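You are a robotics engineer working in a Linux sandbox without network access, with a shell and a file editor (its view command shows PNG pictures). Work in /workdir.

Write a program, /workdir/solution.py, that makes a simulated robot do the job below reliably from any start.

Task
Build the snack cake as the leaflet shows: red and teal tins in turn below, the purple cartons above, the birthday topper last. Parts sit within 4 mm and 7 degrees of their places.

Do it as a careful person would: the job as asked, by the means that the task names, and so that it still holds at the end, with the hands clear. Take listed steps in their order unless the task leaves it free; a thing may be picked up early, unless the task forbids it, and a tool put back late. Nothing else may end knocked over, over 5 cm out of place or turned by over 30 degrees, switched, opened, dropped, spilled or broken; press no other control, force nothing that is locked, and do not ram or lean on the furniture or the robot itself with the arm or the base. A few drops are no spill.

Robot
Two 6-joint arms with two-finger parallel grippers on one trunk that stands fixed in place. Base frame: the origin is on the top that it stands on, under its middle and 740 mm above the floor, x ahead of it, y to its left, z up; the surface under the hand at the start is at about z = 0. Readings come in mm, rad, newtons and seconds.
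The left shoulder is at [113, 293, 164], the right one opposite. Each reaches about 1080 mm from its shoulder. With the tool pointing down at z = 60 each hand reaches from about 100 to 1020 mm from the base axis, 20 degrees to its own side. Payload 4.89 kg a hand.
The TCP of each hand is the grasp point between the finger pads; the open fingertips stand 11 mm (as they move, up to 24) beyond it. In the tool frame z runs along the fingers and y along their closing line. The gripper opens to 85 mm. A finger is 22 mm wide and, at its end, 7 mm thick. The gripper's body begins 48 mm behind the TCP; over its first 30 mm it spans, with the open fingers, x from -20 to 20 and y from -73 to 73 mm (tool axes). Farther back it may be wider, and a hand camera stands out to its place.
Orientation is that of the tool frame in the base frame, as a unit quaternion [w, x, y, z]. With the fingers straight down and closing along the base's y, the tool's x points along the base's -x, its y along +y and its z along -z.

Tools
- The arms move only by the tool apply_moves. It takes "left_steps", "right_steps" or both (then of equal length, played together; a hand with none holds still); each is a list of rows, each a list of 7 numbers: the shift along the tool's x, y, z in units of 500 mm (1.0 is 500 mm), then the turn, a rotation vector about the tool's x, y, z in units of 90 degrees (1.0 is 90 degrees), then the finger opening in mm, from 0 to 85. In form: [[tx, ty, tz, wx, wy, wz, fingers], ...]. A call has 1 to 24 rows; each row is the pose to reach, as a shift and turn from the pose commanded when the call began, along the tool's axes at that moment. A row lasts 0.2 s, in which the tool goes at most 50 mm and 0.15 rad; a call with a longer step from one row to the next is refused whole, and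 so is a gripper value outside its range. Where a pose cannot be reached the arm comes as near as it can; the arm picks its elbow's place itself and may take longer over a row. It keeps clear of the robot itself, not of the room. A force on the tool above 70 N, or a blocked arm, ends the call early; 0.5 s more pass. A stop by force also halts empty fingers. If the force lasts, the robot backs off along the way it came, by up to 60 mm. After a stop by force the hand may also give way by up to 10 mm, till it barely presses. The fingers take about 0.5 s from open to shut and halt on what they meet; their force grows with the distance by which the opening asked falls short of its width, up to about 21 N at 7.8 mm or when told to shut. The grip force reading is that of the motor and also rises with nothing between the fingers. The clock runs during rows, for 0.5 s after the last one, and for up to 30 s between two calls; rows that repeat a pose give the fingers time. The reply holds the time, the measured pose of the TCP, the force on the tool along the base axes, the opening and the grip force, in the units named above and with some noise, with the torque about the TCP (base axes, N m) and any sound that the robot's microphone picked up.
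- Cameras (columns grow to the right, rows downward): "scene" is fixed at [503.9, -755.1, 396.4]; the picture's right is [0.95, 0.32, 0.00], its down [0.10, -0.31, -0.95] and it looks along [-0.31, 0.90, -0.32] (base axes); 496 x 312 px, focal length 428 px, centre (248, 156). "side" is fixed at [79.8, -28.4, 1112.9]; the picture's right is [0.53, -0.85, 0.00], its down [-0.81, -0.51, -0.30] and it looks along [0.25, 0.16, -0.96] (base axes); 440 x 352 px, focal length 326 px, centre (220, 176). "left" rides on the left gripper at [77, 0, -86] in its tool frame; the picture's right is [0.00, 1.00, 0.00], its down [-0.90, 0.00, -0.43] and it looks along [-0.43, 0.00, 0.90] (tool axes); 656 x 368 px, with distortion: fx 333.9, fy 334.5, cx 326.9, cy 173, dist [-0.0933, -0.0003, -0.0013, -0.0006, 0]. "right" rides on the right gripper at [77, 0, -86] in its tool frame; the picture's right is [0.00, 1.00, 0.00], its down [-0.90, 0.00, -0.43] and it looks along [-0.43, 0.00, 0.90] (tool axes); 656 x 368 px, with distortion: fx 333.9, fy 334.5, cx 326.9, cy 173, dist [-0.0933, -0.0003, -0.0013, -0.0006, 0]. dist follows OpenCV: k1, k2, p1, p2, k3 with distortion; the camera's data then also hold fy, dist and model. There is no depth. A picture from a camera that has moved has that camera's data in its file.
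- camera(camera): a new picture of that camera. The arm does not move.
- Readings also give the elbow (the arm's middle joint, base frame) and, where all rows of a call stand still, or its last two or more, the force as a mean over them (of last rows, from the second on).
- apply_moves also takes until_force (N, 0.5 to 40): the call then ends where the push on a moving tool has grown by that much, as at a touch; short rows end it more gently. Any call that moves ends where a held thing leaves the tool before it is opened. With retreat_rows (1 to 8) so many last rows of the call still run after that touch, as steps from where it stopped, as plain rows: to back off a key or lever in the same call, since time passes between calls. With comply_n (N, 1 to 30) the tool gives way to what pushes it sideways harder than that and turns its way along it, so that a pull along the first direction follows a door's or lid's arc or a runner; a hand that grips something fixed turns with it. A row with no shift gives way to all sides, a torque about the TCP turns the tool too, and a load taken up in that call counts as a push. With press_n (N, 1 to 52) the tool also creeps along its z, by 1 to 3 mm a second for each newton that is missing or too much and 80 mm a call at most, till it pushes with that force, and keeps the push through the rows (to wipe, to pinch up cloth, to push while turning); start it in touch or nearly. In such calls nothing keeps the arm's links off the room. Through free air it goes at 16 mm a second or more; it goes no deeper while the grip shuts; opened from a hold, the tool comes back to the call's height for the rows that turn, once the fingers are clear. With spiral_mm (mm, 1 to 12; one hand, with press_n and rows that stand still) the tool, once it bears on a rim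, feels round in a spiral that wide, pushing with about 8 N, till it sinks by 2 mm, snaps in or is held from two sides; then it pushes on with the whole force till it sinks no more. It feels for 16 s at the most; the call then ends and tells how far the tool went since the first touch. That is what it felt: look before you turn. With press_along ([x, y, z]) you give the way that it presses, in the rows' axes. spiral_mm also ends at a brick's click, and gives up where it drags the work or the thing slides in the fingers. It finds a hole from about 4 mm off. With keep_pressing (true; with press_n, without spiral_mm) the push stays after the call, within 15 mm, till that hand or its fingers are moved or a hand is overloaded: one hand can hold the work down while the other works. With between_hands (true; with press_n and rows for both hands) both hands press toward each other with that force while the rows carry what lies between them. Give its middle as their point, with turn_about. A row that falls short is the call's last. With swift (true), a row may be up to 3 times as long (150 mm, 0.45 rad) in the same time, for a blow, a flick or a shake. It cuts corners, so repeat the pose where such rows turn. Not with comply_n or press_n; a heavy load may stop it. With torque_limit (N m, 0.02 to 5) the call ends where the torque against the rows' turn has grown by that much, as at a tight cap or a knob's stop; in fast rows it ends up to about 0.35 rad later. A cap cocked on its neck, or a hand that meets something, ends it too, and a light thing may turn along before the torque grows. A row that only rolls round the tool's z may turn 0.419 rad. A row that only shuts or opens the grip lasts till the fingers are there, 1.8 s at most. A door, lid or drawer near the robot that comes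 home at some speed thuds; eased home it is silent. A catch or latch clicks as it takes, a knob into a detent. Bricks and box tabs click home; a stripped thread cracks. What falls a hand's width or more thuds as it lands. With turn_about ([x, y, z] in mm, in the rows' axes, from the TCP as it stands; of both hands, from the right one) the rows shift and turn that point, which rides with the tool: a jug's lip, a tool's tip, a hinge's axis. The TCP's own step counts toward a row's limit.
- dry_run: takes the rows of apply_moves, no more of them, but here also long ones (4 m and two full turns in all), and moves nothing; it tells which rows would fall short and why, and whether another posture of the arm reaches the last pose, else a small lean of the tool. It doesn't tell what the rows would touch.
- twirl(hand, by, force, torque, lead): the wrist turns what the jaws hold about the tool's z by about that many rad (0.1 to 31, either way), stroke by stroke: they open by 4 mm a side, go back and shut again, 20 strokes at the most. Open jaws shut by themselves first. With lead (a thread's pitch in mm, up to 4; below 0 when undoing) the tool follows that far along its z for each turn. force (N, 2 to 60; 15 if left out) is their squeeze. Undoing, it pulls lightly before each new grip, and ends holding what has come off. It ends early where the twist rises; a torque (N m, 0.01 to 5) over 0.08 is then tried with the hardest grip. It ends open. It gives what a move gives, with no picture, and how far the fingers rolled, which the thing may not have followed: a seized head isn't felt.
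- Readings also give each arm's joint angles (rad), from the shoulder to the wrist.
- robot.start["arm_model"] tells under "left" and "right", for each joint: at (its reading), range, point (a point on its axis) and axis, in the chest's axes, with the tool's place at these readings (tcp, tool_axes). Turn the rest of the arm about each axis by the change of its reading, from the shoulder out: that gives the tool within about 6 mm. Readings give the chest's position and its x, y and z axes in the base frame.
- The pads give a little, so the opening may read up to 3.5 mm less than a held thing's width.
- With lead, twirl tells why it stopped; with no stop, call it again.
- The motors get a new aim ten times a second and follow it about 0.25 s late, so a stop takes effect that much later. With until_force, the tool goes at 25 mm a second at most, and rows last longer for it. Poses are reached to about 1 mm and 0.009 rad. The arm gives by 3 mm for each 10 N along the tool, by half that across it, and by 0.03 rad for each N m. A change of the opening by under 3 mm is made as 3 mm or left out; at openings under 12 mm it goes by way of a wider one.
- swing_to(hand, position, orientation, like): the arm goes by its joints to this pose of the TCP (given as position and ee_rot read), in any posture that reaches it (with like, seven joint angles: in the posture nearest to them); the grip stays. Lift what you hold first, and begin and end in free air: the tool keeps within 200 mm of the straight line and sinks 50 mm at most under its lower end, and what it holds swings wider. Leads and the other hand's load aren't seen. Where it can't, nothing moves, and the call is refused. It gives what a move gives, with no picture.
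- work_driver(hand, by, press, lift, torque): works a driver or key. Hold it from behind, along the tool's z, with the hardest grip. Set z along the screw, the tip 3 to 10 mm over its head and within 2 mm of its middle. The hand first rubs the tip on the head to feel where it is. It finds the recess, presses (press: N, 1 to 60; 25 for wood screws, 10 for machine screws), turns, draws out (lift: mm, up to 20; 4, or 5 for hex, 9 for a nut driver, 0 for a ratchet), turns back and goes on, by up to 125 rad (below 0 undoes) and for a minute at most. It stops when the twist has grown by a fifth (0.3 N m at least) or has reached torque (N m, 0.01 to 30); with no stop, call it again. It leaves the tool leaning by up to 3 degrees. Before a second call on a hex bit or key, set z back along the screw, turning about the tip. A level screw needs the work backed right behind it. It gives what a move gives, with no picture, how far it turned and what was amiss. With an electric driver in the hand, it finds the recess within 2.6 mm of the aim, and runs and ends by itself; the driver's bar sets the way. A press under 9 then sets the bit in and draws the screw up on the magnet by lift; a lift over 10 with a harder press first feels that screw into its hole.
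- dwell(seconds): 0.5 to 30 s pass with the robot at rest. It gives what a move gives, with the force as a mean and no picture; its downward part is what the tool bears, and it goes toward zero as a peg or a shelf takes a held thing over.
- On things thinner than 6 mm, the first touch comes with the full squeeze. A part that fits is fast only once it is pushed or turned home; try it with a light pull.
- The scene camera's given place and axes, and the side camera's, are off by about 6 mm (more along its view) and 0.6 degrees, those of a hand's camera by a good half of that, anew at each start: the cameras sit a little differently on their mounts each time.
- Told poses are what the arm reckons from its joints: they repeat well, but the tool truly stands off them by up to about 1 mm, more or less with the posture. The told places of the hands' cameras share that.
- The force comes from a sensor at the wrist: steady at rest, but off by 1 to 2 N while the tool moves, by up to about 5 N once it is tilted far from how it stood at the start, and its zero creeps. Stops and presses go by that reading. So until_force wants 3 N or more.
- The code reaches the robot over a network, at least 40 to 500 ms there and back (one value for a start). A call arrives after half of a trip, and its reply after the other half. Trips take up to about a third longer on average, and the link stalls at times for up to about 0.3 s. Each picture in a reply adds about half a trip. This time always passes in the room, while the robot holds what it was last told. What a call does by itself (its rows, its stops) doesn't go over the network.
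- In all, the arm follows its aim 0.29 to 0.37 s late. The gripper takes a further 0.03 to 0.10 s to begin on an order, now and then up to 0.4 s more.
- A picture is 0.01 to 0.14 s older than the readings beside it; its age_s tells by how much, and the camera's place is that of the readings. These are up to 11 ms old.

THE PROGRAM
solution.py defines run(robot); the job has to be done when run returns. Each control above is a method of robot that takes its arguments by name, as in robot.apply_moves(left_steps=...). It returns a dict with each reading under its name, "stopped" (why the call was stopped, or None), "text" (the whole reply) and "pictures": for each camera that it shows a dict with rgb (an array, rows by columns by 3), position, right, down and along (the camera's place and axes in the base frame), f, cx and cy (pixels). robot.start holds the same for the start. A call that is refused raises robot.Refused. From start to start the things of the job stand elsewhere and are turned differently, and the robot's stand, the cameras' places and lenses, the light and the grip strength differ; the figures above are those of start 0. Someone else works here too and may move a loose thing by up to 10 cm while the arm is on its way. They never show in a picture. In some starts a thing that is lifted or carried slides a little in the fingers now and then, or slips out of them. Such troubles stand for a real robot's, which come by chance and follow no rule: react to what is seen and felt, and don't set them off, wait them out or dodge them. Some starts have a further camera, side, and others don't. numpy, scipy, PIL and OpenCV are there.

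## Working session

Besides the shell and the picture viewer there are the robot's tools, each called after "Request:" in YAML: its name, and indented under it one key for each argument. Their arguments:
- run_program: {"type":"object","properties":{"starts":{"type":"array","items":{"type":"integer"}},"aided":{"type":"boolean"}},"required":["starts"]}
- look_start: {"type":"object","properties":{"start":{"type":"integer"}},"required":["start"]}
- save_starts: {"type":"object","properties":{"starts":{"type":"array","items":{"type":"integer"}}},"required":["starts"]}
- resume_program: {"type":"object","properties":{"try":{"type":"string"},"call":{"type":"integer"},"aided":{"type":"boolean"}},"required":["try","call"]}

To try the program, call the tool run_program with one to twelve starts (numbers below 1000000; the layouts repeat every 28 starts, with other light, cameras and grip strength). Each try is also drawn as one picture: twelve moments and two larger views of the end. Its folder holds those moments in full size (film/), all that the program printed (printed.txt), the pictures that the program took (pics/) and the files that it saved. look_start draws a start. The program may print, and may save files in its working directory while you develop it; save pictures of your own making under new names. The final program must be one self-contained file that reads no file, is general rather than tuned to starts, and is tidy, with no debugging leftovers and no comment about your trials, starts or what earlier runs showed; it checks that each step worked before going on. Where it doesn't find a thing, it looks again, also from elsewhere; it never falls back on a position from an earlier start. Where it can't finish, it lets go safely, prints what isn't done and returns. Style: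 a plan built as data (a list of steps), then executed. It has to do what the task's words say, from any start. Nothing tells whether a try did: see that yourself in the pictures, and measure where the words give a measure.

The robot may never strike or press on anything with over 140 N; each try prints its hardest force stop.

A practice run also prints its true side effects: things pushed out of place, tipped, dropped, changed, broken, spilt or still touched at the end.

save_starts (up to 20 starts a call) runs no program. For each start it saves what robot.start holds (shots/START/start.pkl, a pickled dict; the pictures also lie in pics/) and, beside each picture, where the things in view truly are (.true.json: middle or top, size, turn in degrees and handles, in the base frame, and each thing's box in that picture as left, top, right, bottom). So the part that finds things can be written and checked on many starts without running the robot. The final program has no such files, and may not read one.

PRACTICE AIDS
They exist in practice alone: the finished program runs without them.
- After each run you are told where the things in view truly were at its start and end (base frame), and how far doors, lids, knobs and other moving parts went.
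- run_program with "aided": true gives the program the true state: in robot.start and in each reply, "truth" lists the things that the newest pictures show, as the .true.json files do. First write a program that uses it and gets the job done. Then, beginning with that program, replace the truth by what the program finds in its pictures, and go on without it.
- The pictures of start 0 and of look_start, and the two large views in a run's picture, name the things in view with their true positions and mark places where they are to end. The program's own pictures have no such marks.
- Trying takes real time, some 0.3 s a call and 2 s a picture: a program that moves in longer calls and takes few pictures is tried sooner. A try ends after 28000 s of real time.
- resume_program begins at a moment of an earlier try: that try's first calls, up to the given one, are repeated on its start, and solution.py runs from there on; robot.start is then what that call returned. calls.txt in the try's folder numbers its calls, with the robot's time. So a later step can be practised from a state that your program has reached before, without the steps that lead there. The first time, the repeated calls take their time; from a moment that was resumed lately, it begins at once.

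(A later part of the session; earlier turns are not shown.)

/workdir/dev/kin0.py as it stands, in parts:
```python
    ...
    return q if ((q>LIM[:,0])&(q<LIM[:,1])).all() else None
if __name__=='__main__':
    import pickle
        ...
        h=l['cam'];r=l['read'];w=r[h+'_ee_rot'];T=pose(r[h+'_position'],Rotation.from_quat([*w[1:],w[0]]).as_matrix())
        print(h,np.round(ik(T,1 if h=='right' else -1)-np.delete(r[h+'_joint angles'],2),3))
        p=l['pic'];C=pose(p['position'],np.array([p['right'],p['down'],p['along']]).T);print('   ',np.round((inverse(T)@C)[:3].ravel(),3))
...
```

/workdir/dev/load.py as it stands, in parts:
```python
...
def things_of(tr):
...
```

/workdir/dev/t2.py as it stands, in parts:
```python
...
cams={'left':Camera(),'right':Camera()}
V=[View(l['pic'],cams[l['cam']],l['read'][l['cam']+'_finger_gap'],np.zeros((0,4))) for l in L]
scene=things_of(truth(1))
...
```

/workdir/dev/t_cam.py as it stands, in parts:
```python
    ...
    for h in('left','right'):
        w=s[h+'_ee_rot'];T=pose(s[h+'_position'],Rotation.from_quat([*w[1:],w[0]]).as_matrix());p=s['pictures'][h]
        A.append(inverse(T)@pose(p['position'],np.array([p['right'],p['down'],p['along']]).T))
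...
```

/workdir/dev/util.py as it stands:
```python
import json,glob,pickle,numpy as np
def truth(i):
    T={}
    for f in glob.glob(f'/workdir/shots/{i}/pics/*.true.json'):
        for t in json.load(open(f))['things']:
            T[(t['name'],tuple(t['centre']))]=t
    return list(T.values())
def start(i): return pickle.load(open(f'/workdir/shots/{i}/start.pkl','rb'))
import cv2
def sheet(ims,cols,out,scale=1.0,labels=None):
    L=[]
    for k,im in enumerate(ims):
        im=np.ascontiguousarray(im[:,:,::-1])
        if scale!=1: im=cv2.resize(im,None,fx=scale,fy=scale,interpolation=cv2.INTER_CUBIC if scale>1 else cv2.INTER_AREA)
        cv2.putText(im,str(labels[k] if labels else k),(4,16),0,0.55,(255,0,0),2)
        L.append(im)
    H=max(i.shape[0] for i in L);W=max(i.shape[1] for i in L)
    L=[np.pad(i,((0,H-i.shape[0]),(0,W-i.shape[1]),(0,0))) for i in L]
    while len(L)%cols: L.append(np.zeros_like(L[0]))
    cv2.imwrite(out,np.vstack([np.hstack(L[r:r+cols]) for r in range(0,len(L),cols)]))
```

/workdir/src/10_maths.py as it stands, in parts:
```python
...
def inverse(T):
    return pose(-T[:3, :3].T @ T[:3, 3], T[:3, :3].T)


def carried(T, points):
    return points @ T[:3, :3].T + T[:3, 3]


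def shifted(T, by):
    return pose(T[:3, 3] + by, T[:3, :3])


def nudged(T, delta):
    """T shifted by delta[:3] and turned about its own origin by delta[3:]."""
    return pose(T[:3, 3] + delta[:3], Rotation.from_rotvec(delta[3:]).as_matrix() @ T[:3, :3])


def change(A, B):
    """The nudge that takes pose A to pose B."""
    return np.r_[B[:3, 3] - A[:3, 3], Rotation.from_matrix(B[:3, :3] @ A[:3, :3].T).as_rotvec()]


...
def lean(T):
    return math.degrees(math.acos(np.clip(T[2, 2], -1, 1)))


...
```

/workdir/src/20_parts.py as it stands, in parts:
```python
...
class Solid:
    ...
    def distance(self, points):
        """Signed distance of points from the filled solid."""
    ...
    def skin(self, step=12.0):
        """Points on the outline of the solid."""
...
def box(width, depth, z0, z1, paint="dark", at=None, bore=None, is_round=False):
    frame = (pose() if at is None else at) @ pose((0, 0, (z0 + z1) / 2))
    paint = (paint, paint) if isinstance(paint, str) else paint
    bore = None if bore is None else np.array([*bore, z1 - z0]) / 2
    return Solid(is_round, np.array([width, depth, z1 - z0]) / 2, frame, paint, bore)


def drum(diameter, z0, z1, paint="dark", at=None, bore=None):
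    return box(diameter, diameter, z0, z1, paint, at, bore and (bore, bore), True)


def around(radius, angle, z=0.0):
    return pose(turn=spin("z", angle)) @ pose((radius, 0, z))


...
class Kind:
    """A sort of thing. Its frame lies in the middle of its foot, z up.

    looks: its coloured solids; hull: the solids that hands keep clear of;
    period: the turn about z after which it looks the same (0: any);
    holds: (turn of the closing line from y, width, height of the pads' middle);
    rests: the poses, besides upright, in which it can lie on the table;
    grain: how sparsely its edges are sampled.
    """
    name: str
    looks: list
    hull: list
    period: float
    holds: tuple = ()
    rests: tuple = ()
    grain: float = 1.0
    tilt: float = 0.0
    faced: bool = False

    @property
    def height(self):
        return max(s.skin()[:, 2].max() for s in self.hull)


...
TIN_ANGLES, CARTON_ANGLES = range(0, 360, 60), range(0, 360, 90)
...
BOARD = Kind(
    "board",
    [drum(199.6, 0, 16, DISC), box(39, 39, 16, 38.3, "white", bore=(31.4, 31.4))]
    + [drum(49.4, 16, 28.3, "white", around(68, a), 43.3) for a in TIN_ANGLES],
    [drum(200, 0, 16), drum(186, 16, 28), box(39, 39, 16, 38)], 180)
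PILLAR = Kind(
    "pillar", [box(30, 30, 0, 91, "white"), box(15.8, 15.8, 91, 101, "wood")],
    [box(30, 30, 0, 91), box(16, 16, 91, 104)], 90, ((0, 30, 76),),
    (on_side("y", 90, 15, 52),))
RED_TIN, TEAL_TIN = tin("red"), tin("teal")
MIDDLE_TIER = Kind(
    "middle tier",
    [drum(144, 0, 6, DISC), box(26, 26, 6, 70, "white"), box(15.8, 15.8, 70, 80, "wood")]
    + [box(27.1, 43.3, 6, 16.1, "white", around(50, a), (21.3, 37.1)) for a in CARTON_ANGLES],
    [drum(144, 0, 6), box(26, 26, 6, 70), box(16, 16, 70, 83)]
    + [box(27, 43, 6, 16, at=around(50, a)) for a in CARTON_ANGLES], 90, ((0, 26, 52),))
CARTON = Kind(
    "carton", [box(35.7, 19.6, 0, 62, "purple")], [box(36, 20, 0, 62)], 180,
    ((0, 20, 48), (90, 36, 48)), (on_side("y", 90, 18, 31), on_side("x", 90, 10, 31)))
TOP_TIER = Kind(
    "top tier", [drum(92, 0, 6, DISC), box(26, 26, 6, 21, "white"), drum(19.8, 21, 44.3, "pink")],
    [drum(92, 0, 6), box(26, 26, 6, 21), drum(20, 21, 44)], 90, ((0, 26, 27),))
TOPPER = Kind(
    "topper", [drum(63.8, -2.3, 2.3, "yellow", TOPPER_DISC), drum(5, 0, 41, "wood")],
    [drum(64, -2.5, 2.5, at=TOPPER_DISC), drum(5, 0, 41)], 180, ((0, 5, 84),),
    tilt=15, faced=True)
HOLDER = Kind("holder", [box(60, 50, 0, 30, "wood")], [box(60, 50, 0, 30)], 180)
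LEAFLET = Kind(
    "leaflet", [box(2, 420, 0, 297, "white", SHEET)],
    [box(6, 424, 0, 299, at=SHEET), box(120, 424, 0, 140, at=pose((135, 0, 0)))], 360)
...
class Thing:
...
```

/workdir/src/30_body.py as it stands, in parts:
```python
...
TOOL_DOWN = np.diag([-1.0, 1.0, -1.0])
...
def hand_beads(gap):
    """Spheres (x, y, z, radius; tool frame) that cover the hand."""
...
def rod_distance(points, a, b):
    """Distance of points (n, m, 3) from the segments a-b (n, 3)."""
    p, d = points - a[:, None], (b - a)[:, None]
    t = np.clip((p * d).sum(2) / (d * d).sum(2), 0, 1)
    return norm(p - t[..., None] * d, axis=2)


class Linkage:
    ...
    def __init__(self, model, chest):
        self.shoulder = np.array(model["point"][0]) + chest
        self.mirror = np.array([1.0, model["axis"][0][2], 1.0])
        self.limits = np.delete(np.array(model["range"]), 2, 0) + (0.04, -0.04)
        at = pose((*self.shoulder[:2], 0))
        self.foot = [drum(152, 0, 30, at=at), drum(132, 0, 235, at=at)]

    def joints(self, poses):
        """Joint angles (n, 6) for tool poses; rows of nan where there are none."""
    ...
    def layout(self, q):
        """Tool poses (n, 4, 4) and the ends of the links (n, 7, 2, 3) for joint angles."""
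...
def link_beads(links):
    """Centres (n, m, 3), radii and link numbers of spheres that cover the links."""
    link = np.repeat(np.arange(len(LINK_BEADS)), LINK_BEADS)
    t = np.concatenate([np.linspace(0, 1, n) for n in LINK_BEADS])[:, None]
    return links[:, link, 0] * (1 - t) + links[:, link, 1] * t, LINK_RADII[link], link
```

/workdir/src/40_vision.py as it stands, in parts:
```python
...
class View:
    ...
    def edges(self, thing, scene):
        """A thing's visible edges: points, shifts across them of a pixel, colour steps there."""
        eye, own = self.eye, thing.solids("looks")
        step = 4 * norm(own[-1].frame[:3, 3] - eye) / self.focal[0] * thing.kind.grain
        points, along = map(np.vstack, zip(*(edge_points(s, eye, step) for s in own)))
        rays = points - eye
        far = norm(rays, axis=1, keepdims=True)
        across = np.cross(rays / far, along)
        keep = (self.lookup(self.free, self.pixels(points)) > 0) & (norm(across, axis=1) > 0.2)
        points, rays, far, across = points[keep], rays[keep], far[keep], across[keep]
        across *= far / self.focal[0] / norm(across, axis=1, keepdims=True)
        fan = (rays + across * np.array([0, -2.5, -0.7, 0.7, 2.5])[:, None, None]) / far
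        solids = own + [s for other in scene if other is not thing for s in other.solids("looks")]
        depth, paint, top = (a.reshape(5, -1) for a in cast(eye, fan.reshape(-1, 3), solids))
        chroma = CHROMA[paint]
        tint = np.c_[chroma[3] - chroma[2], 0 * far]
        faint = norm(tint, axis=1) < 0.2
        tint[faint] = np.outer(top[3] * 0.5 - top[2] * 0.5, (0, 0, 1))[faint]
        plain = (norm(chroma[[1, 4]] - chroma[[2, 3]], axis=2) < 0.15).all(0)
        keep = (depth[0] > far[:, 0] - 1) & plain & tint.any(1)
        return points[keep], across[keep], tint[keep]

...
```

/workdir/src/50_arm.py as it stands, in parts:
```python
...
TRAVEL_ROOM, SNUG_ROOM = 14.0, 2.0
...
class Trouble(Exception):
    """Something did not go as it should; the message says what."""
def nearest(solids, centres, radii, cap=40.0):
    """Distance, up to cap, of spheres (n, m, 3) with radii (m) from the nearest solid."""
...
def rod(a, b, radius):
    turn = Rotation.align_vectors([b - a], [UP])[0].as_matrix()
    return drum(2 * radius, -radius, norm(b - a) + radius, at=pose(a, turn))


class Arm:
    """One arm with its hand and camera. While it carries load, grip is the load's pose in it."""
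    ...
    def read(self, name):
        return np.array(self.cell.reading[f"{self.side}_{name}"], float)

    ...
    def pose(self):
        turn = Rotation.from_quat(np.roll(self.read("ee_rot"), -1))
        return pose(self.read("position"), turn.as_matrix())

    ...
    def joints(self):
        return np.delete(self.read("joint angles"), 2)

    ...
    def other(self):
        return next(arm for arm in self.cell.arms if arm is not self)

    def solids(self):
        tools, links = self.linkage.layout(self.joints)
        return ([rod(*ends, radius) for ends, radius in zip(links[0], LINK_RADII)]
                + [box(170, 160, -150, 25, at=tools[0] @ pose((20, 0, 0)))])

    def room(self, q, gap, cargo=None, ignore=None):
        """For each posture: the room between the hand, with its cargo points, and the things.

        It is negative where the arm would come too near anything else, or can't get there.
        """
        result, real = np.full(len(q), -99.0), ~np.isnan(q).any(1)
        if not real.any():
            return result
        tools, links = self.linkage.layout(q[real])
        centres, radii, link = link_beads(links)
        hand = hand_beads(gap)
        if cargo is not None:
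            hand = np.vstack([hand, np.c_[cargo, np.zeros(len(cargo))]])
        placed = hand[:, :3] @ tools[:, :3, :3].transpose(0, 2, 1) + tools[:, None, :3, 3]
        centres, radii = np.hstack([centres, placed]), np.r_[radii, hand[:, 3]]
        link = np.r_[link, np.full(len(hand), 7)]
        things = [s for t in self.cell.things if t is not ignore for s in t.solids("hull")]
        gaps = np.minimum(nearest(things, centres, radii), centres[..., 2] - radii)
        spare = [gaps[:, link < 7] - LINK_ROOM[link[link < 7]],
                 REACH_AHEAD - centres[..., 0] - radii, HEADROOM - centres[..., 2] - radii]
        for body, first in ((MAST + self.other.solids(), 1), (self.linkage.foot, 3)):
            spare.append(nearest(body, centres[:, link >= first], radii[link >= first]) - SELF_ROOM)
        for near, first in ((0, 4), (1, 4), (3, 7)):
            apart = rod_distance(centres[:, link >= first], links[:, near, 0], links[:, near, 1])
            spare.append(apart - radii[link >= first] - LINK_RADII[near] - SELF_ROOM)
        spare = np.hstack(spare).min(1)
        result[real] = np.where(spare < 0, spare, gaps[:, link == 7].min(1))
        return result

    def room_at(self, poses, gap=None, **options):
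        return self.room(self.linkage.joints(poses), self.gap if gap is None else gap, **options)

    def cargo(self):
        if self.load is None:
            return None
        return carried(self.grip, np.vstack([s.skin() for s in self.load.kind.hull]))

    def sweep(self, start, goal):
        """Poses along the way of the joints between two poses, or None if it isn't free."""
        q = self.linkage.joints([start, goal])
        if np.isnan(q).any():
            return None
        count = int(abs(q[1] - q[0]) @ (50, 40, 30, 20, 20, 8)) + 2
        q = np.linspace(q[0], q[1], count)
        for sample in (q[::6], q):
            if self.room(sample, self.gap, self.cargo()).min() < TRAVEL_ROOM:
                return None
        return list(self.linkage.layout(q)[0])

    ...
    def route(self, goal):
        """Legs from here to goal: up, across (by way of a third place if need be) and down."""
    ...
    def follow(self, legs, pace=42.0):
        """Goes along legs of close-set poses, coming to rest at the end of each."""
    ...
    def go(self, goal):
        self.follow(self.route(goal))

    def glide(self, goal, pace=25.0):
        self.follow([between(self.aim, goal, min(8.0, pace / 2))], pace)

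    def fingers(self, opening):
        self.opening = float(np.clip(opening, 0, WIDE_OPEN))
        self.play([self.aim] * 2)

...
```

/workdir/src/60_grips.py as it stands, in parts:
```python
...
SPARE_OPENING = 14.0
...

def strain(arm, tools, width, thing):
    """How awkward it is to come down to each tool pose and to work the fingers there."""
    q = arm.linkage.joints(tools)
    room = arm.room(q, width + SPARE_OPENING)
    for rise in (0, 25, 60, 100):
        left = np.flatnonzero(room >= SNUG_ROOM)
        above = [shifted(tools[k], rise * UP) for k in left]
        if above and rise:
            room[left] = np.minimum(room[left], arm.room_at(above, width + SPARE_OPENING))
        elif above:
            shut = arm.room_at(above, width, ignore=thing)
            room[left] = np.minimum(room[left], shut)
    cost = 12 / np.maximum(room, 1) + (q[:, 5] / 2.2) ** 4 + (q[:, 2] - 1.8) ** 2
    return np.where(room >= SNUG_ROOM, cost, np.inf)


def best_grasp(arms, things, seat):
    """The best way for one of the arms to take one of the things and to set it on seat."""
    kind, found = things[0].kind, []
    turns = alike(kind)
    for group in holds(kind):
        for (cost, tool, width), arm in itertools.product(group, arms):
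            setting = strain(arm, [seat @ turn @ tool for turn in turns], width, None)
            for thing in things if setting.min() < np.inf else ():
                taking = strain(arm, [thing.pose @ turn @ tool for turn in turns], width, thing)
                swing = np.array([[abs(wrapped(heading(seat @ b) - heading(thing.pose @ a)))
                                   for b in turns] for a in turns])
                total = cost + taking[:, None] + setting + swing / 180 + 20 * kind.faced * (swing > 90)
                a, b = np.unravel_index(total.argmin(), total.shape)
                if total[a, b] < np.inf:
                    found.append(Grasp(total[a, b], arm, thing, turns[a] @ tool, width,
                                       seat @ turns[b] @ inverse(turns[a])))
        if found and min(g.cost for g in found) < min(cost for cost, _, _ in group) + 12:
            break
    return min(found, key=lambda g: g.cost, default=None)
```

```bash
cd /workdir; python - <<'E'
s=open('src/20_parts.py').read()
s=s.replace('tilt=15, faced','tilt=-30, faced')
s=s.replace('''    grain: how sparsely its edges are sampled.
''','''    tilt: the hand's lean about its closing line that shows the held thing best;
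    faced: it has a front that should keep facing the same way.
''').replace('''    grain: float = 1.0
''','')
open('src/20_parts.py','w').write(s)
s=open('src/40_vision.py').read()
s=s.replace(' * thing.kind.grain','')
open('src/40_vision.py','w').write(s)
s=open('src/50_arm.py').read()
s=s.replace('''    def solids(self):
        tools, links = self.linkage.layout(self.joints)
        return ([rod(*ends, radius) for ends, radius in zip(links[0], LINK_RADII)]
                + [box(170, 160, -150, 25, at=tools[0] @ pose((20, 0, 0)))])

    def room(self, q, gap, cargo=None, ignore=None):
        """For each posture: the room between the hand, with its cargo points, and the things.

        It is negative where the arm would come too near anything else, or can't get there.
        """
''','''    def solids(self, q):
        tools, links = self.linkage.layout(q)
        return ([rod(*ends, radius) for ends, radius in zip(links[0], LINK_RADII)]
                + [box(170, 160, -150, 25, at=tools[0] @ pose((20, 0, 0)))])

    def room(self, q, gap, cargo=None, ignore=None, alone=False):
        """For each posture: the room between the hand, with its cargo points, and the things.

        It is negative where the arm would come too near anything else, or can't get there.
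        With alone, the other arm is taken to have made way.
        """
''')
s=s.replace('''        for body, first in ((MAST + self.other.solids(), 1), (self.linkage.foot, 3)):
''','''        other = self.other.linkage.foot + ([] if alone else self.other.solids(self.other.joints))
        for body, first in ((MAST + other, 1), (self.linkage.foot, 3)):
''')
s=s.replace('''    turn = Rotation.align_vectors([b - a], [UP])[0].as_matrix()
    return drum(2 * radius, -radius, norm(b - a) + radius, at=pose(a, turn))
''','''    x, y, z = b - a
    turn = Rotation.from_euler("ZY", (math.atan2(y, x), math.atan2(math.hypot(x, y), z)))
    return drum(2 * radius, -radius, norm(b - a) + radius, at=pose(a, turn.as_matrix()))
''')
s=s.replace('''    def glide(self''','''    def go_to_any(self, goals):
        """Goes to the first of the poses that is free and has a free way."""
        for goal in np.array(goals)[self.room_at(goals, cargo=self.cargo()) >= TRAVEL_ROOM][:4]:
            try:
                legs = self.route(goal)
            except Trouble:
                continue
            return self.follow(legs)
        raise Trouble(f"the {self.side} arm has no free way")

    def make_way(self, poses):
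        """Goes up and aside if it is near where the other arm will be at these tool poses."""
        busy = self.other.linkage.joints([*poses, self.other.aim])
        busy = busy[~np.isnan(busy).any(1)]
        busy = [*busy, *(busy + np.roll(busy, 1, 0)) / 2]
        solids = [solid for q in busy for solid in self.other.solids(q)]
        out = 90 * np.sign(self.linkage.shoulder[1])
        goals = [pose((*self.linkage.shoulder[:2], 345)) @ around(radius, out * share)
                 @ pose(turn=TOOL_DOWN) for radius in (300, 400) for share in np.arange(-0.2, 1.1, 0.15)]
        q = np.vstack([self.joints, self.linkage.joints(goals)])
        centres, radii, _ = link_beads(self.linkage.layout(np.nan_to_num(q))[1])
        hand = np.array([T[:3, 3] for T in [self.aim] + goals])[:, None]
        apart = nearest(solids, np.hstack([centres, hand]), np.r_[radii, 100], 150).min(1)
        merit = apart - 30 * abs(q - q[0])[:, 0]
        if apart[0] < 120 and np.nanmax(merit[1:]) > merit[0]:
            self.go_to_any([goals[k] for k in np.argsort(-merit[1:])])

    def glide(self''')
open('src/50_arm.py','w').write(s)
s=open('src/60_grips.py').read()
a=s.index('def strain');b=s.index('def best_grasp')
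s=s[:a]+'''def strain(arm, tools, width, thing):
    """How awkward it is to come down to each tool pose and to work the fingers there."""
    tools, wide = np.array(tools), width + SPARE_OPENING
    room = np.full(len(tools), np.inf)
    for rise, gap, ignore in ((0, wide, None), (0, width, thing), (25, wide, None),
                              (60, wide, None), (100, wide, None)):
        left = room >= SNUG_ROOM
        above = pose(rise * UP) @ tools[left]
        room[left] = np.minimum(room[left], arm.room_at(above, gap, ignore=ignore, alone=True))
    q = arm.linkage.joints(tools)
    cost = 12 / np.maximum(room, 1) + (q[:, 5] / 2.2) ** 4 + (q[:, 2] - 1.8) ** 2
    return np.where(room >= SNUG_ROOM, cost, np.inf)


'''+s[b:]
open('src/60_grips.py','w').write(s)
E
cat > src/80_plan.py <<'E'
# ---------------------------------------------------------------- the plan

@dataclass(eq=False)
class Step:
    """Set a part on its base. seat: its pose in the base's frame; depth: how far it goes in.

    Steps of one stage may come in any order. thing is the part once it sits.
    """
    stage: int
    kind: Kind
    base: Kind
    seat: np.ndarray
    depth: float
    thing: Thing = None


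def make_plan():
    return [
        Step(1, PILLAR, BOARD, pose(16 * UP), 22),
        *(Step(2, TEAL_TIN if k % 2 else RED_TIN, BOARD, around(68, angle, 16), 12)
          for k, angle in enumerate(TIN_ANGLES)),
        Step(3, MIDDLE_TIER, PILLAR, pose(91 * UP), 13),
        *(Step(4, CARTON, MIDDLE_TIER, around(50, angle, 6) @ around(0, 90), 10)
          for angle in CARTON_ANGLES),
        Step(5, TOP_TIER, MIDDLE_TIER, pose(70 * UP), 13),
        Step(6, TOPPER, TOP_TIER, pose(21 * UP), 23),
    ]
E
cat > dev/t_plan.py <<'E'
from load import *
class Fake:
    class Refused(Exception): pass
    def __init__(s,i):
        s.start=start(i);s.r=dict(s.start);s.n=0;s.rows=0
    def apply_moves(s,**kw):
        for a in s.cell.arms:
            rows=kw.get(a.side+'_steps')
            if rows is None: continue
            r=np.array(rows[-1]);T=a.pose@nudged(pose(),np.r_[r[:3]*500,r[3:6]*np.pi/2]);q=a.linkage.joints(T)[0];s.n+=1;s.rows+=len(rows)
            P=[pose()]+[nudged(pose(),np.r_[np.array(x[:3])*500,np.array(x[3:6])*np.pi/2]) for x in rows]
            for A,B in zip(P,P[1:]): d=change(A,B);assert norm(d[:3])<=50 and norm(d[3:])<=.15,d
            s.r={**s.r,a.side+'_position':T[:3,3],a.side+'_ee_rot':np.roll(Rotation.from_matrix(T[:3,:3]).as_quat(),1),a.side+'_joint angles':np.insert(q,2,0),a.side+'_finger_gap':r[6],'stopped':None}
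        return s.r
class C:
    def __init__(s,i):
        s.robot=Fake(i);s.robot.cell=s;s.reading=s.robot.start;s.things=things_of(truth(i));s.arms=[Arm(s,h) for h in('left','right')]
        b=s.one(BOARD)
        if not any(t.kind is HOLDER for t in s.things): s.things.append(Thing(HOLDER,shifted(s.one(TOPPER).pose,-5*UP)))
        if not any(t.kind is LEAFLET for t in s.things):
            pts=np.vstack([x.skin() for t in s.things for x in t.solids('hull')])
            for dy in (0,-30,30,-60,60,-100,100,-150,150,-300):
                L=Thing(LEAFLET,pose((505,b.pose[1,3]+dy,0)))
                if min(x.distance(pts).min() for x in L.solids('hull'))>8: break
            s.things.append(L)
    def one(s,k): return next(t for t in s.things if t.kind is k)
if __name__=='__main__':
  for i in map(int,sys.argv[1:]):
    c=C(i);plan=make_plan();t0=time.time();out=[]
    while True:
        todo=[s for s in plan if not s.thing]
        if not todo: break
        ready=[s for s in todo if s.stage==todo[0].stage];placed=[s.thing for s in plan];g=None
        for st in ready:
            loose=[t for t in c.things if t.kind is st.kind and t not in placed]
            if loose: g=best_grasp(c.arms,loose,c.one(st.base).pose@st.seat)
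            if g: break
        if not g: out.append('NONE:'+ready[0].kind.name);ready[0].thing=Thing(ready[0].kind,None);[c.things.remove(t) for t in loose[:0]];continue
        a=g.arm;P=g.thing.pose@g.tool;S=g.seat@g.tool;msg=''
        try:
            a.other.make_way([P,S]);a.fingers(g.width+SPARE_OPENING);a.go(P);a.fingers(g.width)
            c.things.remove(g.thing);a.load=g.thing;a.grip=inverse(g.tool);a.go(S)
        except Trouble as e: msg='!'+str(e)[-14:]+('L' if a.load else 'E')
        if g.thing not in c.things: c.things.append(g.thing)
        g.thing.pose=g.seat;st.thing=g.thing;a.load=None
        if not msg: a.fingers(g.width+SPARE_OPENING);a.glide(shifted(a.aim,70*UP))
        out.append(f'{st.kind.name[:3]}{a.side[0].upper()}{180-lean(S):.0f}/{g.cost:.0f}{msg}')
    print(i,' '.join(out),f'{time.time()-t0:.0f}s',c.robot.rows,flush=True)
E
cd dev; (python t_plan.py 0 1 2 3 4 5 6 7 8 9 10 11 12 13 > /tmp/p1.txt 2>&1 &  python t_plan.py 14 15 16 17 18 19 20 21 22 23 24 25 26 27 > /tmp/p2.txt 2>&1; wait); cat /tmp/p1.txt /tmp/p2.txt
```

```text
0 pilL0/3 redR0/2 teaR0/2!as no free wayE redR0/3 teaL0/3 redR15/7!as no free wayE teaL0/4 midL0/2 carR0/3 carL0/3 carL15/7!as no free wayE carR30/12 topR0/6 topR30/5 13s 843
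1 pilL0/2 redR0/2 teaL0/3 redR0/3!as no free wayE teaL0/3 redR15/8!as no free wayE teaL0/4 midL0/3 carL0/3 carL0/3!as no free wayE carL0/3!as no free wayE carL45/20 topR0/6 topR30/5 13s 673
2 pilR0/3 redR0/2 teaR0/2 redR0/2!as no free wayL teaL0/3 redL0/3 teaR0/5!as no free wayE midL0/3 carR0/3 carL0/3 carR0/3 carL0/3!as no free wayE topL0/6!as no free wayE topR30/5 15s 831
3 pilL0/3 redR0/2 teaL0/2 redR0/3!as no free wayE teaR0/3 redL0/3 teaL0/4 midL0/3 carL0/3 carL0/3 carR0/3 carR0/3 topR0/6 topR30/5!as no free wayL 15s 786
4 pilL0/3 redR0/2 teaR0/2 redL0/2 teaL0/2 redR0/2 teaL0/4 midL0/2 carR0/3 carR0/3 carL0/3 carL0/5!as no free wayE topR0/6 topL30/6 14s 921
5 pilR0/2 redR0/2 teaR0/2 redR0/3!as no free wayE teaR0/2 redR0/4 teaL0/4 midL0/3 carL0/3 carL0/3 carL0/3!as no free wayE carL0/3!as no free wayE topR0/6 topL30/5 12s 690
6 pilL0/3 redL0/3 teaL0/3 redL0/3 teaL0/3 redL15/10 teaL0/4 midL0/3 carL0/3 carL0/4 carL15/9 carL30/14 topL0/6 topL30/5 7s 763
7 pilR0/2 redR0/2 teaR0/2 redR0/2 teaR0/3 redR0/3!as no free wayE teaL0/3 midL0/2 carL0/3 carL0/3 carL0/3!as no free wayE carL0/3!as no free wayE topR0/6 topL30/6 13s 669
8 pilR0/2 redR0/2 teaL0/2 redR0/2 teaR0/3!as no free wayE redR0/3!as no free wayE teaL0/4 midL0/3 carL0/3 carL0/3 carL0/3 carL0/2 topR0/6 topR30/5 12s 787
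9 pilL15/7 redL0/3 teaL15/11 redL30/13 teaL0/3 redL30/12!as no free wayE teaL15/8 midL15/7 carL0/4 carL0/4 NONE:carton NONE:carton NONE:top tier topL15/7 9s 552
10 pilL0/7 redR0/2 teaR0/3!as no free wayE redL0/3 teaL0/4 redR15/7!as no free wayE teaL0/4 midR0/3 carR0/3!as no free wayE carL0/3 carR0/3 carL0/4!as no free wayE topL0/5!as no free wayL topR30/5!as no free wayE 14s 849
11 pilL45/17!as no free wayE redL0/3 teaL0/3 redL0/3 teaL0/3 redL15/8 teaL0/4 midL0/3 carL0/4 carL0/3 carL0/4 carL0/4 topR30/15!as no free wayE topL30/5 9s 704
12 pilR0/2 redL0/2 teaL0/2 redR0/2!as no free wayE teaR0/2 redL0/3 teaL0/3 midL0/3 carL0/3 carR0/3 carR0/3 NONE:carton topL0/5!as no free wayE topR30/4 12s 713
13 pilL0/3 redL0/3 teaL0/3 redL0/3 teaL0/3 redL0/3 teaL15/10 midL0/3 carL0/3 carL0/4 carR45/18!as no free wayE carL45/20 NONE:top tier topL15/9 9s 684
14 pilR0/3!as no free wayE redR0/3 teaR0/2!as no free wayE redL0/3 teaR0/2 redR0/3 teaL15/9 midL0/3 carL0/3 carL0/3 carL0/3 carL0/3 topR0/6 topR30/5 14s 835
15 pilR0/2 redR0/2 teaR0/2 redR0/2 teaR0/2 redL0/3 teaL15/8 midL0/3 carL0/3 carR0/3 carR0/3 carR0/4 topL0/6!as no free wayE topL30/5 13s 845
16 pilL0/3 redR0/2 teaR0/2 redL0/3 teaR0/2 redL0/3 teaR0/3 midL0/3 carL0/3 carL0/3!as no free wayE carL0/3 carL0/3 topL0/5 topR30/4 13s 940
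17 pilL0/3 redR0/2 teaR0/2 redR0/2 teaR0/3!as no free wayL redL0/3 teaR15/8!as no free wayE midL0/2 carL0/3!as no free wayE carR0/4 carR0/3 carR45/20 topR0/6 topL30/6 13s 847
18 pilL15/7 redL0/3 teaL15/9 redL0/4 teaL0/4!as no free wayE redL15/7 teaL0/4!as no free wayE midR0/3 carR0/3!as no free wayE carL0/3!as no free wayE carL0/4!as no free wayE carL45/20!as no free wayE topL0/6!as no free wayE topL45/10!as no free wayE 20s 322
19 pilL0/2 redR0/2 teaR0/2 redR0/2 teaL0/2 redR0/2!as no free wayE teaR0/5!as no free wayE midL0/2 carL0/2 carL0/3 carR0/3 carL0/4!as no free wayE topR0/5 topR30/4!as no free wayE 13s 672
20 pilL0/2!as no free wayE redR0/2 teaL0/2!as no free wayE redR0/3 teaR0/2!as no free wayE redL0/3!as no free wayE teaR0/3!as no free wayE midR0/3 carR0/3 carL0/3!as no free wayE carL0/3!as no free wayE carR0/3 topR0/6 topR30/4!as no free wayE 23s 425
21 pilL15/7 redR0/2 teaR0/2 redR0/2 teaR0/3 redR0/3!as no free wayL teaR0/5!as no free wayE midL0/3 carL0/2 carR0/3 carL0/3 carL0/3!as no free wayE topL0/6!as no free wayE topR30/4 13s 820
22 pilL0/3!as no free wayE redR0/2!as no free wayE teaR0/2!as no free wayE redR0/3!as no free wayE teaR0/3 redL0/3!as no free wayE teaL0/4!as no free wayE midL0/2!as no free wayE carL0/3!as no free wayE carL0/3!as no free wayE carL0/3!as no free wayE carL0/3!as no free wayE topR0/5 topL30/5!as no free wayE 25s 199
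23 pilR0/2!as no free wayE redL0/2 teaR0/2!as no free wayE redL0/3 teaR0/2!as no free wayE redL0/3 teaR0/3!as no free wayE midL0/2 carR0/3!as no free wayE carL0/2!as no free wayE carL0/3!as no free wayE carL0/3!as no free wayE topR0/6!as no free wayE topL30/5 24s 401
24 pilR0/3 redR0/2 teaL0/2 redL0/3 teaR0/2 redR0/3!as no free wayE teaL0/4 midL0/2 carL0/3 carL0/3!as no free wayE carL0/3!as no free wayE carR0/4 topR0/6 topR30/7!as no free wayL 14s 743
25 pilR0/2!as no free wayE redR0/2!as no free wayE teaL0/2 redR0/2 teaR0/2 redL0/3 teaR0/3 midL0/3 carR0/2 carL0/3!as no free wayE carR0/3 carL15/9 topR0/6 topL30/5 15s 984
26 pilR0/2!as no free wayE redL0/2 teaL0/2 redR0/2!as no free wayE teaL0/3 redR0/2!as no free wayE teaR0/4!as no free wayE midL0/3!as no free wayE carL0/2 carL0/3!as no free wayE carL0/3!as no free wayE NONE:carton topR0/6!as no free wayE topL30/6 20s 435
27 pilR0/2!as no free wayE redR0/2!as no free wayE teaR0/2!as no free wayE redL0/3 teaR0/2!as no free wayE redL0/3 teaL0/3!as no free wayE midL0/3 carL0/3!as no free wayE carR0/3!as no free wayE carR0/4!as no free wayE carL15/8!as no free wayE topR0/6!as no free wayE topL30/6 22s 314
```

```bash
cd /workdir/dev; cat > why.py <<'E'
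def why(self,T,gap=None,cargo=None):
    q=self.linkage.joints(T)
    if np.isnan(q).any(): return 'noIK'
    tools,links=self.linkage.layout(q);centres,radii,link=link_beads(links);hand=hand_beads(self.gap if gap is None else gap)
    if cargo is not None: hand=np.vstack([hand,np.c_[cargo,np.zeros(len(cargo))]])
    centres=np.hstack([centres,carried(tools[0],hand[:,:3])[None]]);radii=np.r_[radii,hand[:,3]];link=np.r_[link,np.full(len(hand),7)];R=np.r_[LINK_ROOM,0][link];c={}
    def add(n,v,m=slice(None)): c[f'{n}-{link[m][v.argmin()]}']=v.min()
    for t in self.cell.things: add(t.kind.name,nearest(t.solids('hull'),centres,radii)[0]-R)
    add('wall',REACH_AHEAD-centres[0,:,0]-radii);add('head',HEADROOM-centres[0,:,2]-radii)
    for n,b,f in(('mast',MAST,1),('other',self.other.solids(self.other.joints),1),('foot',self.linkage.foot,3)): m=link>=f;add(n,nearest(b,centres[:,m],radii[m])[0]-SELF_ROOM,m)
    for near,f in((0,4),(1,4),(3,7)): m=link>=f;add(f'self{near}',rod_distance(centres[:,m],links[:,near,0],links[:,near,1])[0]-radii[m]-LINK_RADII[near]-SELF_ROOM,m)
    k=min(c,key=c.get);return f'{k}:{c[k]:.0f}'
E
python - <<'E'
s=open('t_plan.py').read()
s=s.replace("class Fake:","exec(open('why.py').read())\nclass Fake:")
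s=s.replace("except Trouble as e: msg='!'+str(e)[-14:]+('L' if a.load else 'E')","""except Trouble as e:
            G=S if a.load else P;msg='!'+str(e)[4]+('L' if a.load else 'E')
            if os.environ.get('V'): print(st.kind.name,a.side,e,a.aim[:3,3],G[:3,3],[why(a,shifted(T,z*UP)) for T in(a.aim,G) for z in(0,100,300-T[2,3])],a.other.aim[:3,3],why(a.other,a.other.aim))""")
open('t_plan.py','w').write(s)
E
V=1 python t_plan.py 0 1 22 | cut -c1-260
```

```text
teal tin right the right arm has no free way [428.3   93.14 165.09] [224.   309.    79.09] ['mast-1:15', 'mast-1:15', 'mast-1:15', 'other-5:-14', 'other-5:-41', 'other-6:-79'] [ 60.1 819.9 345. ] head-6:9
red tin right the right arm has no free way [ 440.52 -296.49  345.  ] [188.8  413.31  78.95] ['head-6:9', 'head-6:-91', 'mast-1:15', 'other-3:-42', 'other-3:-48', 'other-6:-54'] [440.52 296.29 345.  ] head-6:9
carton left the left arm has no free way [347.72 118.28 235.88] [ 108.16 -279.06   52.71] ['mast-1:15', 'mast-1:15', 'mast-1:15', 'carton-7:7', 'other-7:11', 'other-5:-30'] [  60.1 -720.1  345. ] head-6:9
0 pilL0/3 redR0/2 teaR0/2!rE redR0/3 teaL0/3 redR15/7!rE teaL0/4 midL0/2 carR0/3 carL0/3 carL15/7!lE carR30/12 topR0/6 topR30/5 11s 843
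red tin right the right arm has no free way [ 440.32 -296.39  345.  ] [290.   319.    79.09] ['head-6:9', 'head-6:-91', 'mast-1:15', 'other-5:-13', 'other-5:-13', 'other-5:-44'] [458.67 388.62 345.  ] head-6:9
red tin right the right arm has no free way [ 440.32 -296.39  345.  ] [207.54 467.09  78.95] ['head-6:9', 'head-6:-91', 'mast-1:15', 'other-3:-13', 'other-3:-18', 'noIK'] [458.67 388.62 345.  ] head-6:9
carton left the left arm has no free way [413.93 120.23 235.88] [ 105.   -173.     52.88] ['mast-1:15', 'mast-1:15', 'mast-1:15', 'carton-7:7', 'other-6:-4', 'other-5:-37'] [  59.9 -720.   345. ] head-6:9
carton left the left arm has no free way [413.93 120.23 235.88] [ 100.   -271.     52.88] ['mast-1:15', 'mast-1:15', 'mast-1:15', 'carton-7:7', 'other-6:-0', 'other-5:-78'] [  59.9 -720.   345. ] head-6:9
1 pilL0/2 redR0/2 teaL0/3 redR0/3!rE teaL0/3 redR15/8!rE teaL0/4 midL0/3 carL0/3 carL0/3!lE carL0/3!lE carL45/20 topR0/6 topR30/5 12s 673
pillar left the left arm has no free way [628.7 334.8 275. ] [362.   540.    81.25] ['wall-7:-10', 'head-6:-21', 'wall-7:-10', 'pillar-7:7', 'red tin-0:14', 'red tin-0:14'] [ 537.9 -158.3  246.5] mast-1:15
red tin right the left arm has no free way [ 537.9 -158.3  246.5] [133.   144.    79.09] ['mast-1:15', 'head-6:8', 'mast-1:15', 'other-7:-22', 'other-7:11', 'other-5:1'] [628.7 334.8 275. ] wall-7:-10
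teal tin right the left arm has no free way [ 537.9 -158.3  246.5] [206.    56.    79.09] ['mast-1:15', 'head-6:8', 'mast-1:15', 'mast-1:15', 'mast-1:15', 'mast-1:15'] [628.7 334.8 275. ] wall-7:-10
red tin right the left arm has no free way [ 537.9 -158.3  246.5] [169.   318.    79.09] ['mast-1:15', 'head-6:8', 'mast-1:15', 'other-5:-64', 'other-5:-80', 'other-5:-96'] [628.7 334.8 275. ] wall-7:-10
red tin left the left arm has no free way [628.7 334.8 275. ] [468.   367.    79.09] ['wall-7:-10', 'head-6:-21', 'wall-7:-10', 'red tin-7:7', 'mast-1:15', 'mast-1:15'] [ 440.52 -296.29  345.  ] head-6:9
teal tin left the left arm has no free way [628.7 334.8 275. ] [327.   472.    79.09] ['wall-7:-10', 'head-6:-21', 'wall-7:-10', 'teal tin-7:7', 'mast-1:15', 'mast-1:15'] [ 440.52 -296.29  345.  ] head-6:9
middle tier left the left arm has no free way [628.7 334.8 275. ] [ 342.   -109.     57.25] ['wall-7:-10', 'head-6:-21', 'wall-7:-10', 'middle tier-7:7', 'mast-1:15', 'mast-1:15'] [ 153.48 -808.85  345.  ] head-6:9
carton left the left arm has no free way [628.7 334.8 275. ] [ 178.   -142.     52.88] ['wall-7:-10', 'head-6:-21', 'wall-7:-10', 'carton-7:7', 'mast-1:15', 'mast-1:15'] [ 153.48 -808.85  345.  ] head-6:9
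carton left the left arm has no free way [628.7 334.8 275. ] [ 278.   -318.     52.88] ['wall-7:-10', 'head-6:-21', 'wall-7:-10', 'other-6:5', 'other-6:-21', 'other-6:-70'] [  60.1 -819.9  345. ] head-6:9
carton left the left arm has no free way [628.7 334.8 275. ] [ 336.   -254.     52.88] ['wall-7:-10', 'head-6:-21', 'wall-7:-10', 'carton-7:7', 'mast-1:15', 'other-5:8'] [  60.1 -819.9  345. ] head-6:9
carton left the left arm has no free way [628.7 334.8 275. ] [ 253.   -224.     52.88] ['wall-7:-10', 'head-6:-21', 'wall-7:-10', 'carton-7:7', 'mast-1:15', 'other-5:7'] [  60.1 -819.9  345. ] head-6:9
topper left the left arm has no free way [628.7 334.8 275. ] [390.5  377.42  93.55] ['wall-7:-10', 'head-6:-21', 'wall-7:-10', 'topper-7:7', 'mast-1:15', 'mast-1:15'] [ 440.52 -296.29  345.  ] head-6:9
22 pilL0/3!lE redR0/2!lE teaR0/2!lE redR0/3!lE teaR0/3 redL0/3!lE teaL0/4!lE midL0/2!lE carL0/3!lE carL0/3!lE carL0/3!lE carL0/3!lE topR0/5 topL30/5!lE 25s 199
```

```bash
cd /workdir; python - <<'E'
s=open('src/50_arm.py').read()
s=s.replace('''        other = self.other.linkage.foot + ([] if alone else self.other.solids(self.other.joints))
''','''        other = self.other.linkage.foot + (
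            [self.other.linkage.berth] if alone else self.other.solids(self.other.joints))
''')
s=s.replace('''        for sample in (q[::6], q):
            if self.room(sample, self.gap, self.cargo()).min() < TRAVEL_ROOM:
                return None
''','''        for stride in (6, 1):
            room = self.room(q[::stride], self.gap, self.cargo())
            escape = room[0] - 1 + np.arange(count)[::stride] if room[0] < 0 else np.inf
            if (room < np.minimum(TRAVEL_ROOM, escape)).any():
                return None
''')
s=s.replace('''        goals = [pose((*self.linkage.shoulder[:2], 345)) @ around(radius, out * share)
                 @ pose(turn=TOOL_DOWN) for radius in (300, 400) for share in np.arange(-0.2, 1.1, 0.15)]
''','''        goals = [pose((*self.linkage.shoulder[:2], 330)) @ around(radius, out * share)
                 @ pose(turn=TOOL_DOWN) for radius in (400, 500) for share in np.arange(-0.2, 1.1, 0.15)]
''')
open('src/50_arm.py','w').write(s)
s=open('src/30_body.py').read()
s=s.replace('''        self.foot = [drum(152, 0, 30, at=at), drum(132, 0, 235, at=at)]
''','''        self.foot = [drum(152, 0, 30, at=at), drum(132, 0, 235, at=at)]
        self.berth = drum(440, 100, 700, at=at)
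''')
open('src/30_body.py','w').write(s)
s=open('src/60_grips.py').read()
s=s.replace('''    return np.where(room''','''    cost += np.maximum(-tools[:, 1, 3] * np.sign(arm.linkage.shoulder[1]), 0) / 150
    return np.where(room''')
open('src/60_grips.py','w').write(s)
E
cd dev; python - <<'E'
from load import *
for i in range(0,40): p=start(i)['pictures']; print(i,np.round(p['scene']['position']).astype(int).tolist(),np.round(p['side']['position']).astype(int).tolist() if 'side' in p else '',end=' ')
E
export V=1; (python t_plan.py 0 1 2 3 4 5 6 7 8 9 10 11 12 13 > /tmp/p1.txt 2>&1 &  python t_plan.py 14 15 16 17 18 19 20 21 22 23 24 25 26 27 > /tmp/p2.txt 2>&1; wait); echo; cat /tmp/p1.txt /tmp/p2.txt | cut -c1-250
```

```text
0 [504, -755, 396] [80, -28, 1113] 1 [260, -880, 483] [-86, 111, 1151] 2 [436, -866, 525] [64, -38, 1115] 3 [386, 1302, 504] [91, 33, 1090] 4 [35, -813, 454] [13, 2, 1062] 5 [617, 865, 444] [50, 55, 1187] 6 [326, 1743, 427] [-132, -364, 1072] 7 [243, -914, 519] [40, -2, 1102] 8 [-96, -2, 838] [198, 192, 1145] 9 [-439, 2106, 491] [311, 700, 1218] 10 [513, -716, 496] [-192, 1217, 820] 11 [-462, 1057, 648] [269, 598, 1304] 12 [101, -878, 403] [39, -25, 1079] 13 [-839, 1800, 476] [342, 537, 1163] 14 [10, -837, 462] [35, 67, 1170] 15 [543, -793, 358] [76, -119, 1050] 16 [478, 881, 460] [-20, 111, 1078] 17 [554, 877, 532] [-3, -218, 1095] 18 [-1260, 1874, 980] [338, 623, 1175] 19 [506, -1244, 419] [-60, -79, 1114] 20 [-96, -2, 837] [214, 0, 1140] 21 [566, 819, 443] [-36, 99, 1082] 22 [378, 1034, 527] [66, 83, 1157] 23 [354, 865, 457] [-56, 13, 1105] 24 [6, -865, 485] [67, 291, 1037] 25 [588, 909, 397] [51, 14, 1183] 26 [261, 784, 472] [48, 163, 1030] 27 [432, 926, 413] [45, 169, 1131] 28 [92, -736, 573] [-5, 160, 1115] 29 [583, -806, 468] [-87, 106, 1500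] 30 [270, 899, 384] [38, 122, 1106] 31 [166, -797, 463] [63, 897, 542] 32 [117, -834, 458] [234, 17, 1106] 33 [619, -879, 394] [56, 145, 1170] 34 [617, 1304, 478] [97, 267, 1074] 35 [235, 836, 527] [54, 170, 1082] 36 [462, 901, 584] [71, -87, 1124] 37 [-110, 48, 842] [332, 672, 1221] 38 [-620, 1130, 428] [-120, 202, 1282] 39 [-1281, 1993, 914] [376, 622, 1301] 
red tin left the left arm has no free way [299.7   48.86 165.09] [194.33 410.91  87.2 ] ['mast-1:15', 'mast-1:15', 'mast-1:15', 'foot-7:3', 'self0-7:2', 'mast-1:15'] [ 553.94 -498.32  330.  ] mast-1:15
0 pilL0/3 redL0/2 teaL0/3 redL0/3 teaL0/3 redL30/13!lE teaL0/6 midR0/3 carL0/4 carR0/5 carL30/12 carR45/17 topR0/6 topL30/5 11s 865
1 pilL0/2 redL0/3 teaL0/3 redL0/3 teaL0/3 redL15/12 teaL0/4 midR0/3 carR0/4 carR0/5 carR30/14 carL45/20 topR0/6 topL30/7 11s 845
2 pilL0/3 redL0/3 teaL0/3 redL0/3 teaL0/3 redL0/3 teaL30/13 midR0/3 carR0/3 carR0/3 carL0/3 carR0/4 topR15/10 topL30/5 12s 836
3 pilL0/3 redL0/2 teaL0/2 redL0/3 teaL0/3 redL15/10 teaL0/4 midL0/3 carL0/3 carL0/3 carL0/3 carR0/5 topR0/6 topL30/5 11s 813
4 pilL0/3 redL0/2 teaL0/3 redL0/2 teaL0/3 redL0/3 teaL0/4 midL0/3 carR0/3 carL0/3 carR15/9 carR45/22 topR0/7 topL30/6 11s 876
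5 pilL0/3 redR0/3 teaL0/2 redL0/4 teaL0/3 redL15/7 teaL0/4 midR0/3 carR0/3 carL0/3 carR30/14 carR60/22 topR0/6 topL30/5 11s 923
6 pilL0/3 redL0/3 teaL0/3 redL0/3 teaL0/3 redL15/10 teaL0/4 midL0/3 carL0/3 carL0/4 carL15/9 carL30/14 topL0/6 topL30/5 7s 762
7 pilL0/3 redR0/3 teaL0/3 redL0/3 teaL0/3 redL15/7 teaL0/4 midR0/3 carR0/3 carR0/3 carR0/5 carR30/12 topR0/6 topL30/6 11s 822
8 pilL0/2 redL0/3 teaL0/3 redL0/3 teaL0/3 redL30/12 teaL0/4 midR0/3 carR0/4 carR0/3 carR0/4 carR0/3 topR0/6 topL30/5 11s 789
red tin left the left arm has no free way [265.19 374.01 165.09] [150.96 660.07  78.54] ['mast-1:15', 'mast-1:15', 'mast-1:15', 'teal tin-0:5', 'teal tin-0:5', 'teal tin-0:5'] [474.   28.9 319.4] mast-1:15
9 pilL15/7 redL0/3 teaL15/11 redL30/13 teaL0/3 redL30/12!lE teaL15/8 midL15/7 carL0/4 carL0/4 NONE:carton NONE:carton NONE:top tier topL15/7 8s 556
10 pilL0/7 redL0/3 teaL0/3 redL0/3 teaL0/4 redL15/8 teaL0/4 midL0/3 carR0/4 carR0/5 carL15/11 carR45/24 topR0/8 topL30/7 10s 982
pillar left the left arm has no free way [207.8 915.5 305.9] [ 91.86 545.07  86.78] ['mast-1:15', 'head-6:-52', 'mast-1:15', 'pillar-7:7', 'self0-7:0', 'mast-1:15'] [ 653.4 -282.4  272.7] wall-7:-34
11 pilL45/17!lE redL0/3 teaL0/3 redL0/3 teaL0/3 redL15/8 teaL0/4 midL0/3 carL0/4 carL0/3 carL0/4 carL0/4 topL30/15 topL30/5 8s 742
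12 pilL0/3 redR0/2 teaL0/2 redL0/3 teaL0/3 redL0/6 teaL0/4 midR0/3 carR0/3 carL0/3 carR0/4 NONE:carton topR30/15 topL30/6 12s 775
13 pilL0/3 redL0/3 teaL0/3 redL0/3 teaL0/3 redL0/3 teaL15/10 midL0/3 carL0/3 carL0/4 carL45/20 carL45/20 NONE:top tier topL15/9 8s 731
14 pilL0/3 redL0/3 teaL0/3 redL0/3 teaL15/7 redL15/8 teaL30/13 midL0/3 carL0/3 carR0/4 carL0/4 carR0/4 topR0/6 topL30/5 10s 930
15 pilL0/2 redL0/3 teaL0/3 redL0/3 teaL0/3 redL0/3 teaL15/8 midR0/3 carL0/3 carR0/3 carR0/4 carR0/4 topR15/11 topL30/5 11s 844
16 pilL0/3 redL0/3 teaR0/3 redL0/3 teaL0/3 redL0/3 teaL0/4 midR0/3 carL0/3 carR0/4 carR0/3 carR30/14 topR0/6 topL30/5 11s 893
17 pilL0/3 redL0/3 teaL0/3 redL0/3 teaL0/3 redL0/3 teaL45/17 midR0/3 carR0/3 carR0/4 carR0/4 carR45/23 topR0/6 topL30/6 11s 876
teal tin left the left arm has no free way [221.99 247.03 165.09] [269.   707.    79.09] ['mast-1:15', 'mast-1:15', 'mast-1:15', 'teal tin-7:7', 'red tin-0:11', 'red tin-0:11'] [ 535.63 -265.49  330.  ] mast-1:15
teal tin left the left arm has no free way [340.17 259.45 164.95] [292.   617.    79.09] ['mast-1:15', 'mast-1:15', 'mast-1:15', 'teal tin-0:2', 'teal tin-0:2', 'teal tin-0:2'] [ 535.63 -265.49  330.  ] mast-1:15
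18 pilL15/7 redL0/3 teaL15/9 redL0/4 teaL0/4!lE redL15/7 teaL0/4!lE midL0/3 carL0/4 carL0/3 carL0/4 carL45/20 topL0/6 topL45/10 11s 649
19 pilL0/2 redL0/3 teaL0/2 redL0/3 teaR0/3 redL0/3 teaL15/8 midR0/3 carR0/3 carR0/4 carR0/4 carR0/6 topR0/5 topL30/5 11s 809
20 pilL0/2 redR0/3 teaL0/2 redL0/3 teaL0/3 redL0/3 teaL0/4 midR0/3 carR0/3 carR0/3 carR0/3 carR0/3 topR0/6 topL30/5 12s 795
21 pilL15/7 redL0/3 teaL0/3 redL0/3 teaL0/3 redL0/3 teaR0/5 midR0/3 carR0/3 carL0/3 carR0/4 carR0/5 topR15/11 topL30/5 11s 850
22 pilL0/3 redL0/3 teaL0/3 redL0/3 teaL0/3 redL30/12 teaL0/4 midL0/3 carR0/4 carR0/4 carR0/4 carR0/4 topR0/6 topL30/5 11s 792
23 pilL15/7 redL0/3 teaR0/3 redL0/3 teaL0/3 redL0/3 teaL0/4 midR0/3 carR0/3 carL0/3 carR0/4 carR15/8 topR0/6 topL30/5 12s 876
24 pilL0/3 redL0/2 teaR0/2 redL0/3 teaL0/3 redL15/9 teaL0/4 midR0/3 carR0/3 carR0/4 carR0/4 carR45/23 topR0/6 topR45/13 12s 831
25 pilL0/3 redL0/3 teaL0/2 redL0/3 teaL0/3 redL0/3 teaL0/4 midR0/3 carL0/3 carL0/3 carR0/6 carR45/17 topR0/6 topL30/5 12s 790
26 pilL0/3 redL0/3 teaL0/2 redL0/3 teaL0/3 redL0/3 teaL0/4 midR0/3 carR0/3 carR0/6 carR45/20 NONE:carton topR0/6 topL30/6 12s 750
27 pilL0/3 redL0/3 teaR0/2 redL0/3 teaL0/3 redL0/3 teaL0/6 midR0/3 carR0/3 carR0/4 carR0/9 carR30/13 topR0/6 topL30/6 11s 840
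```

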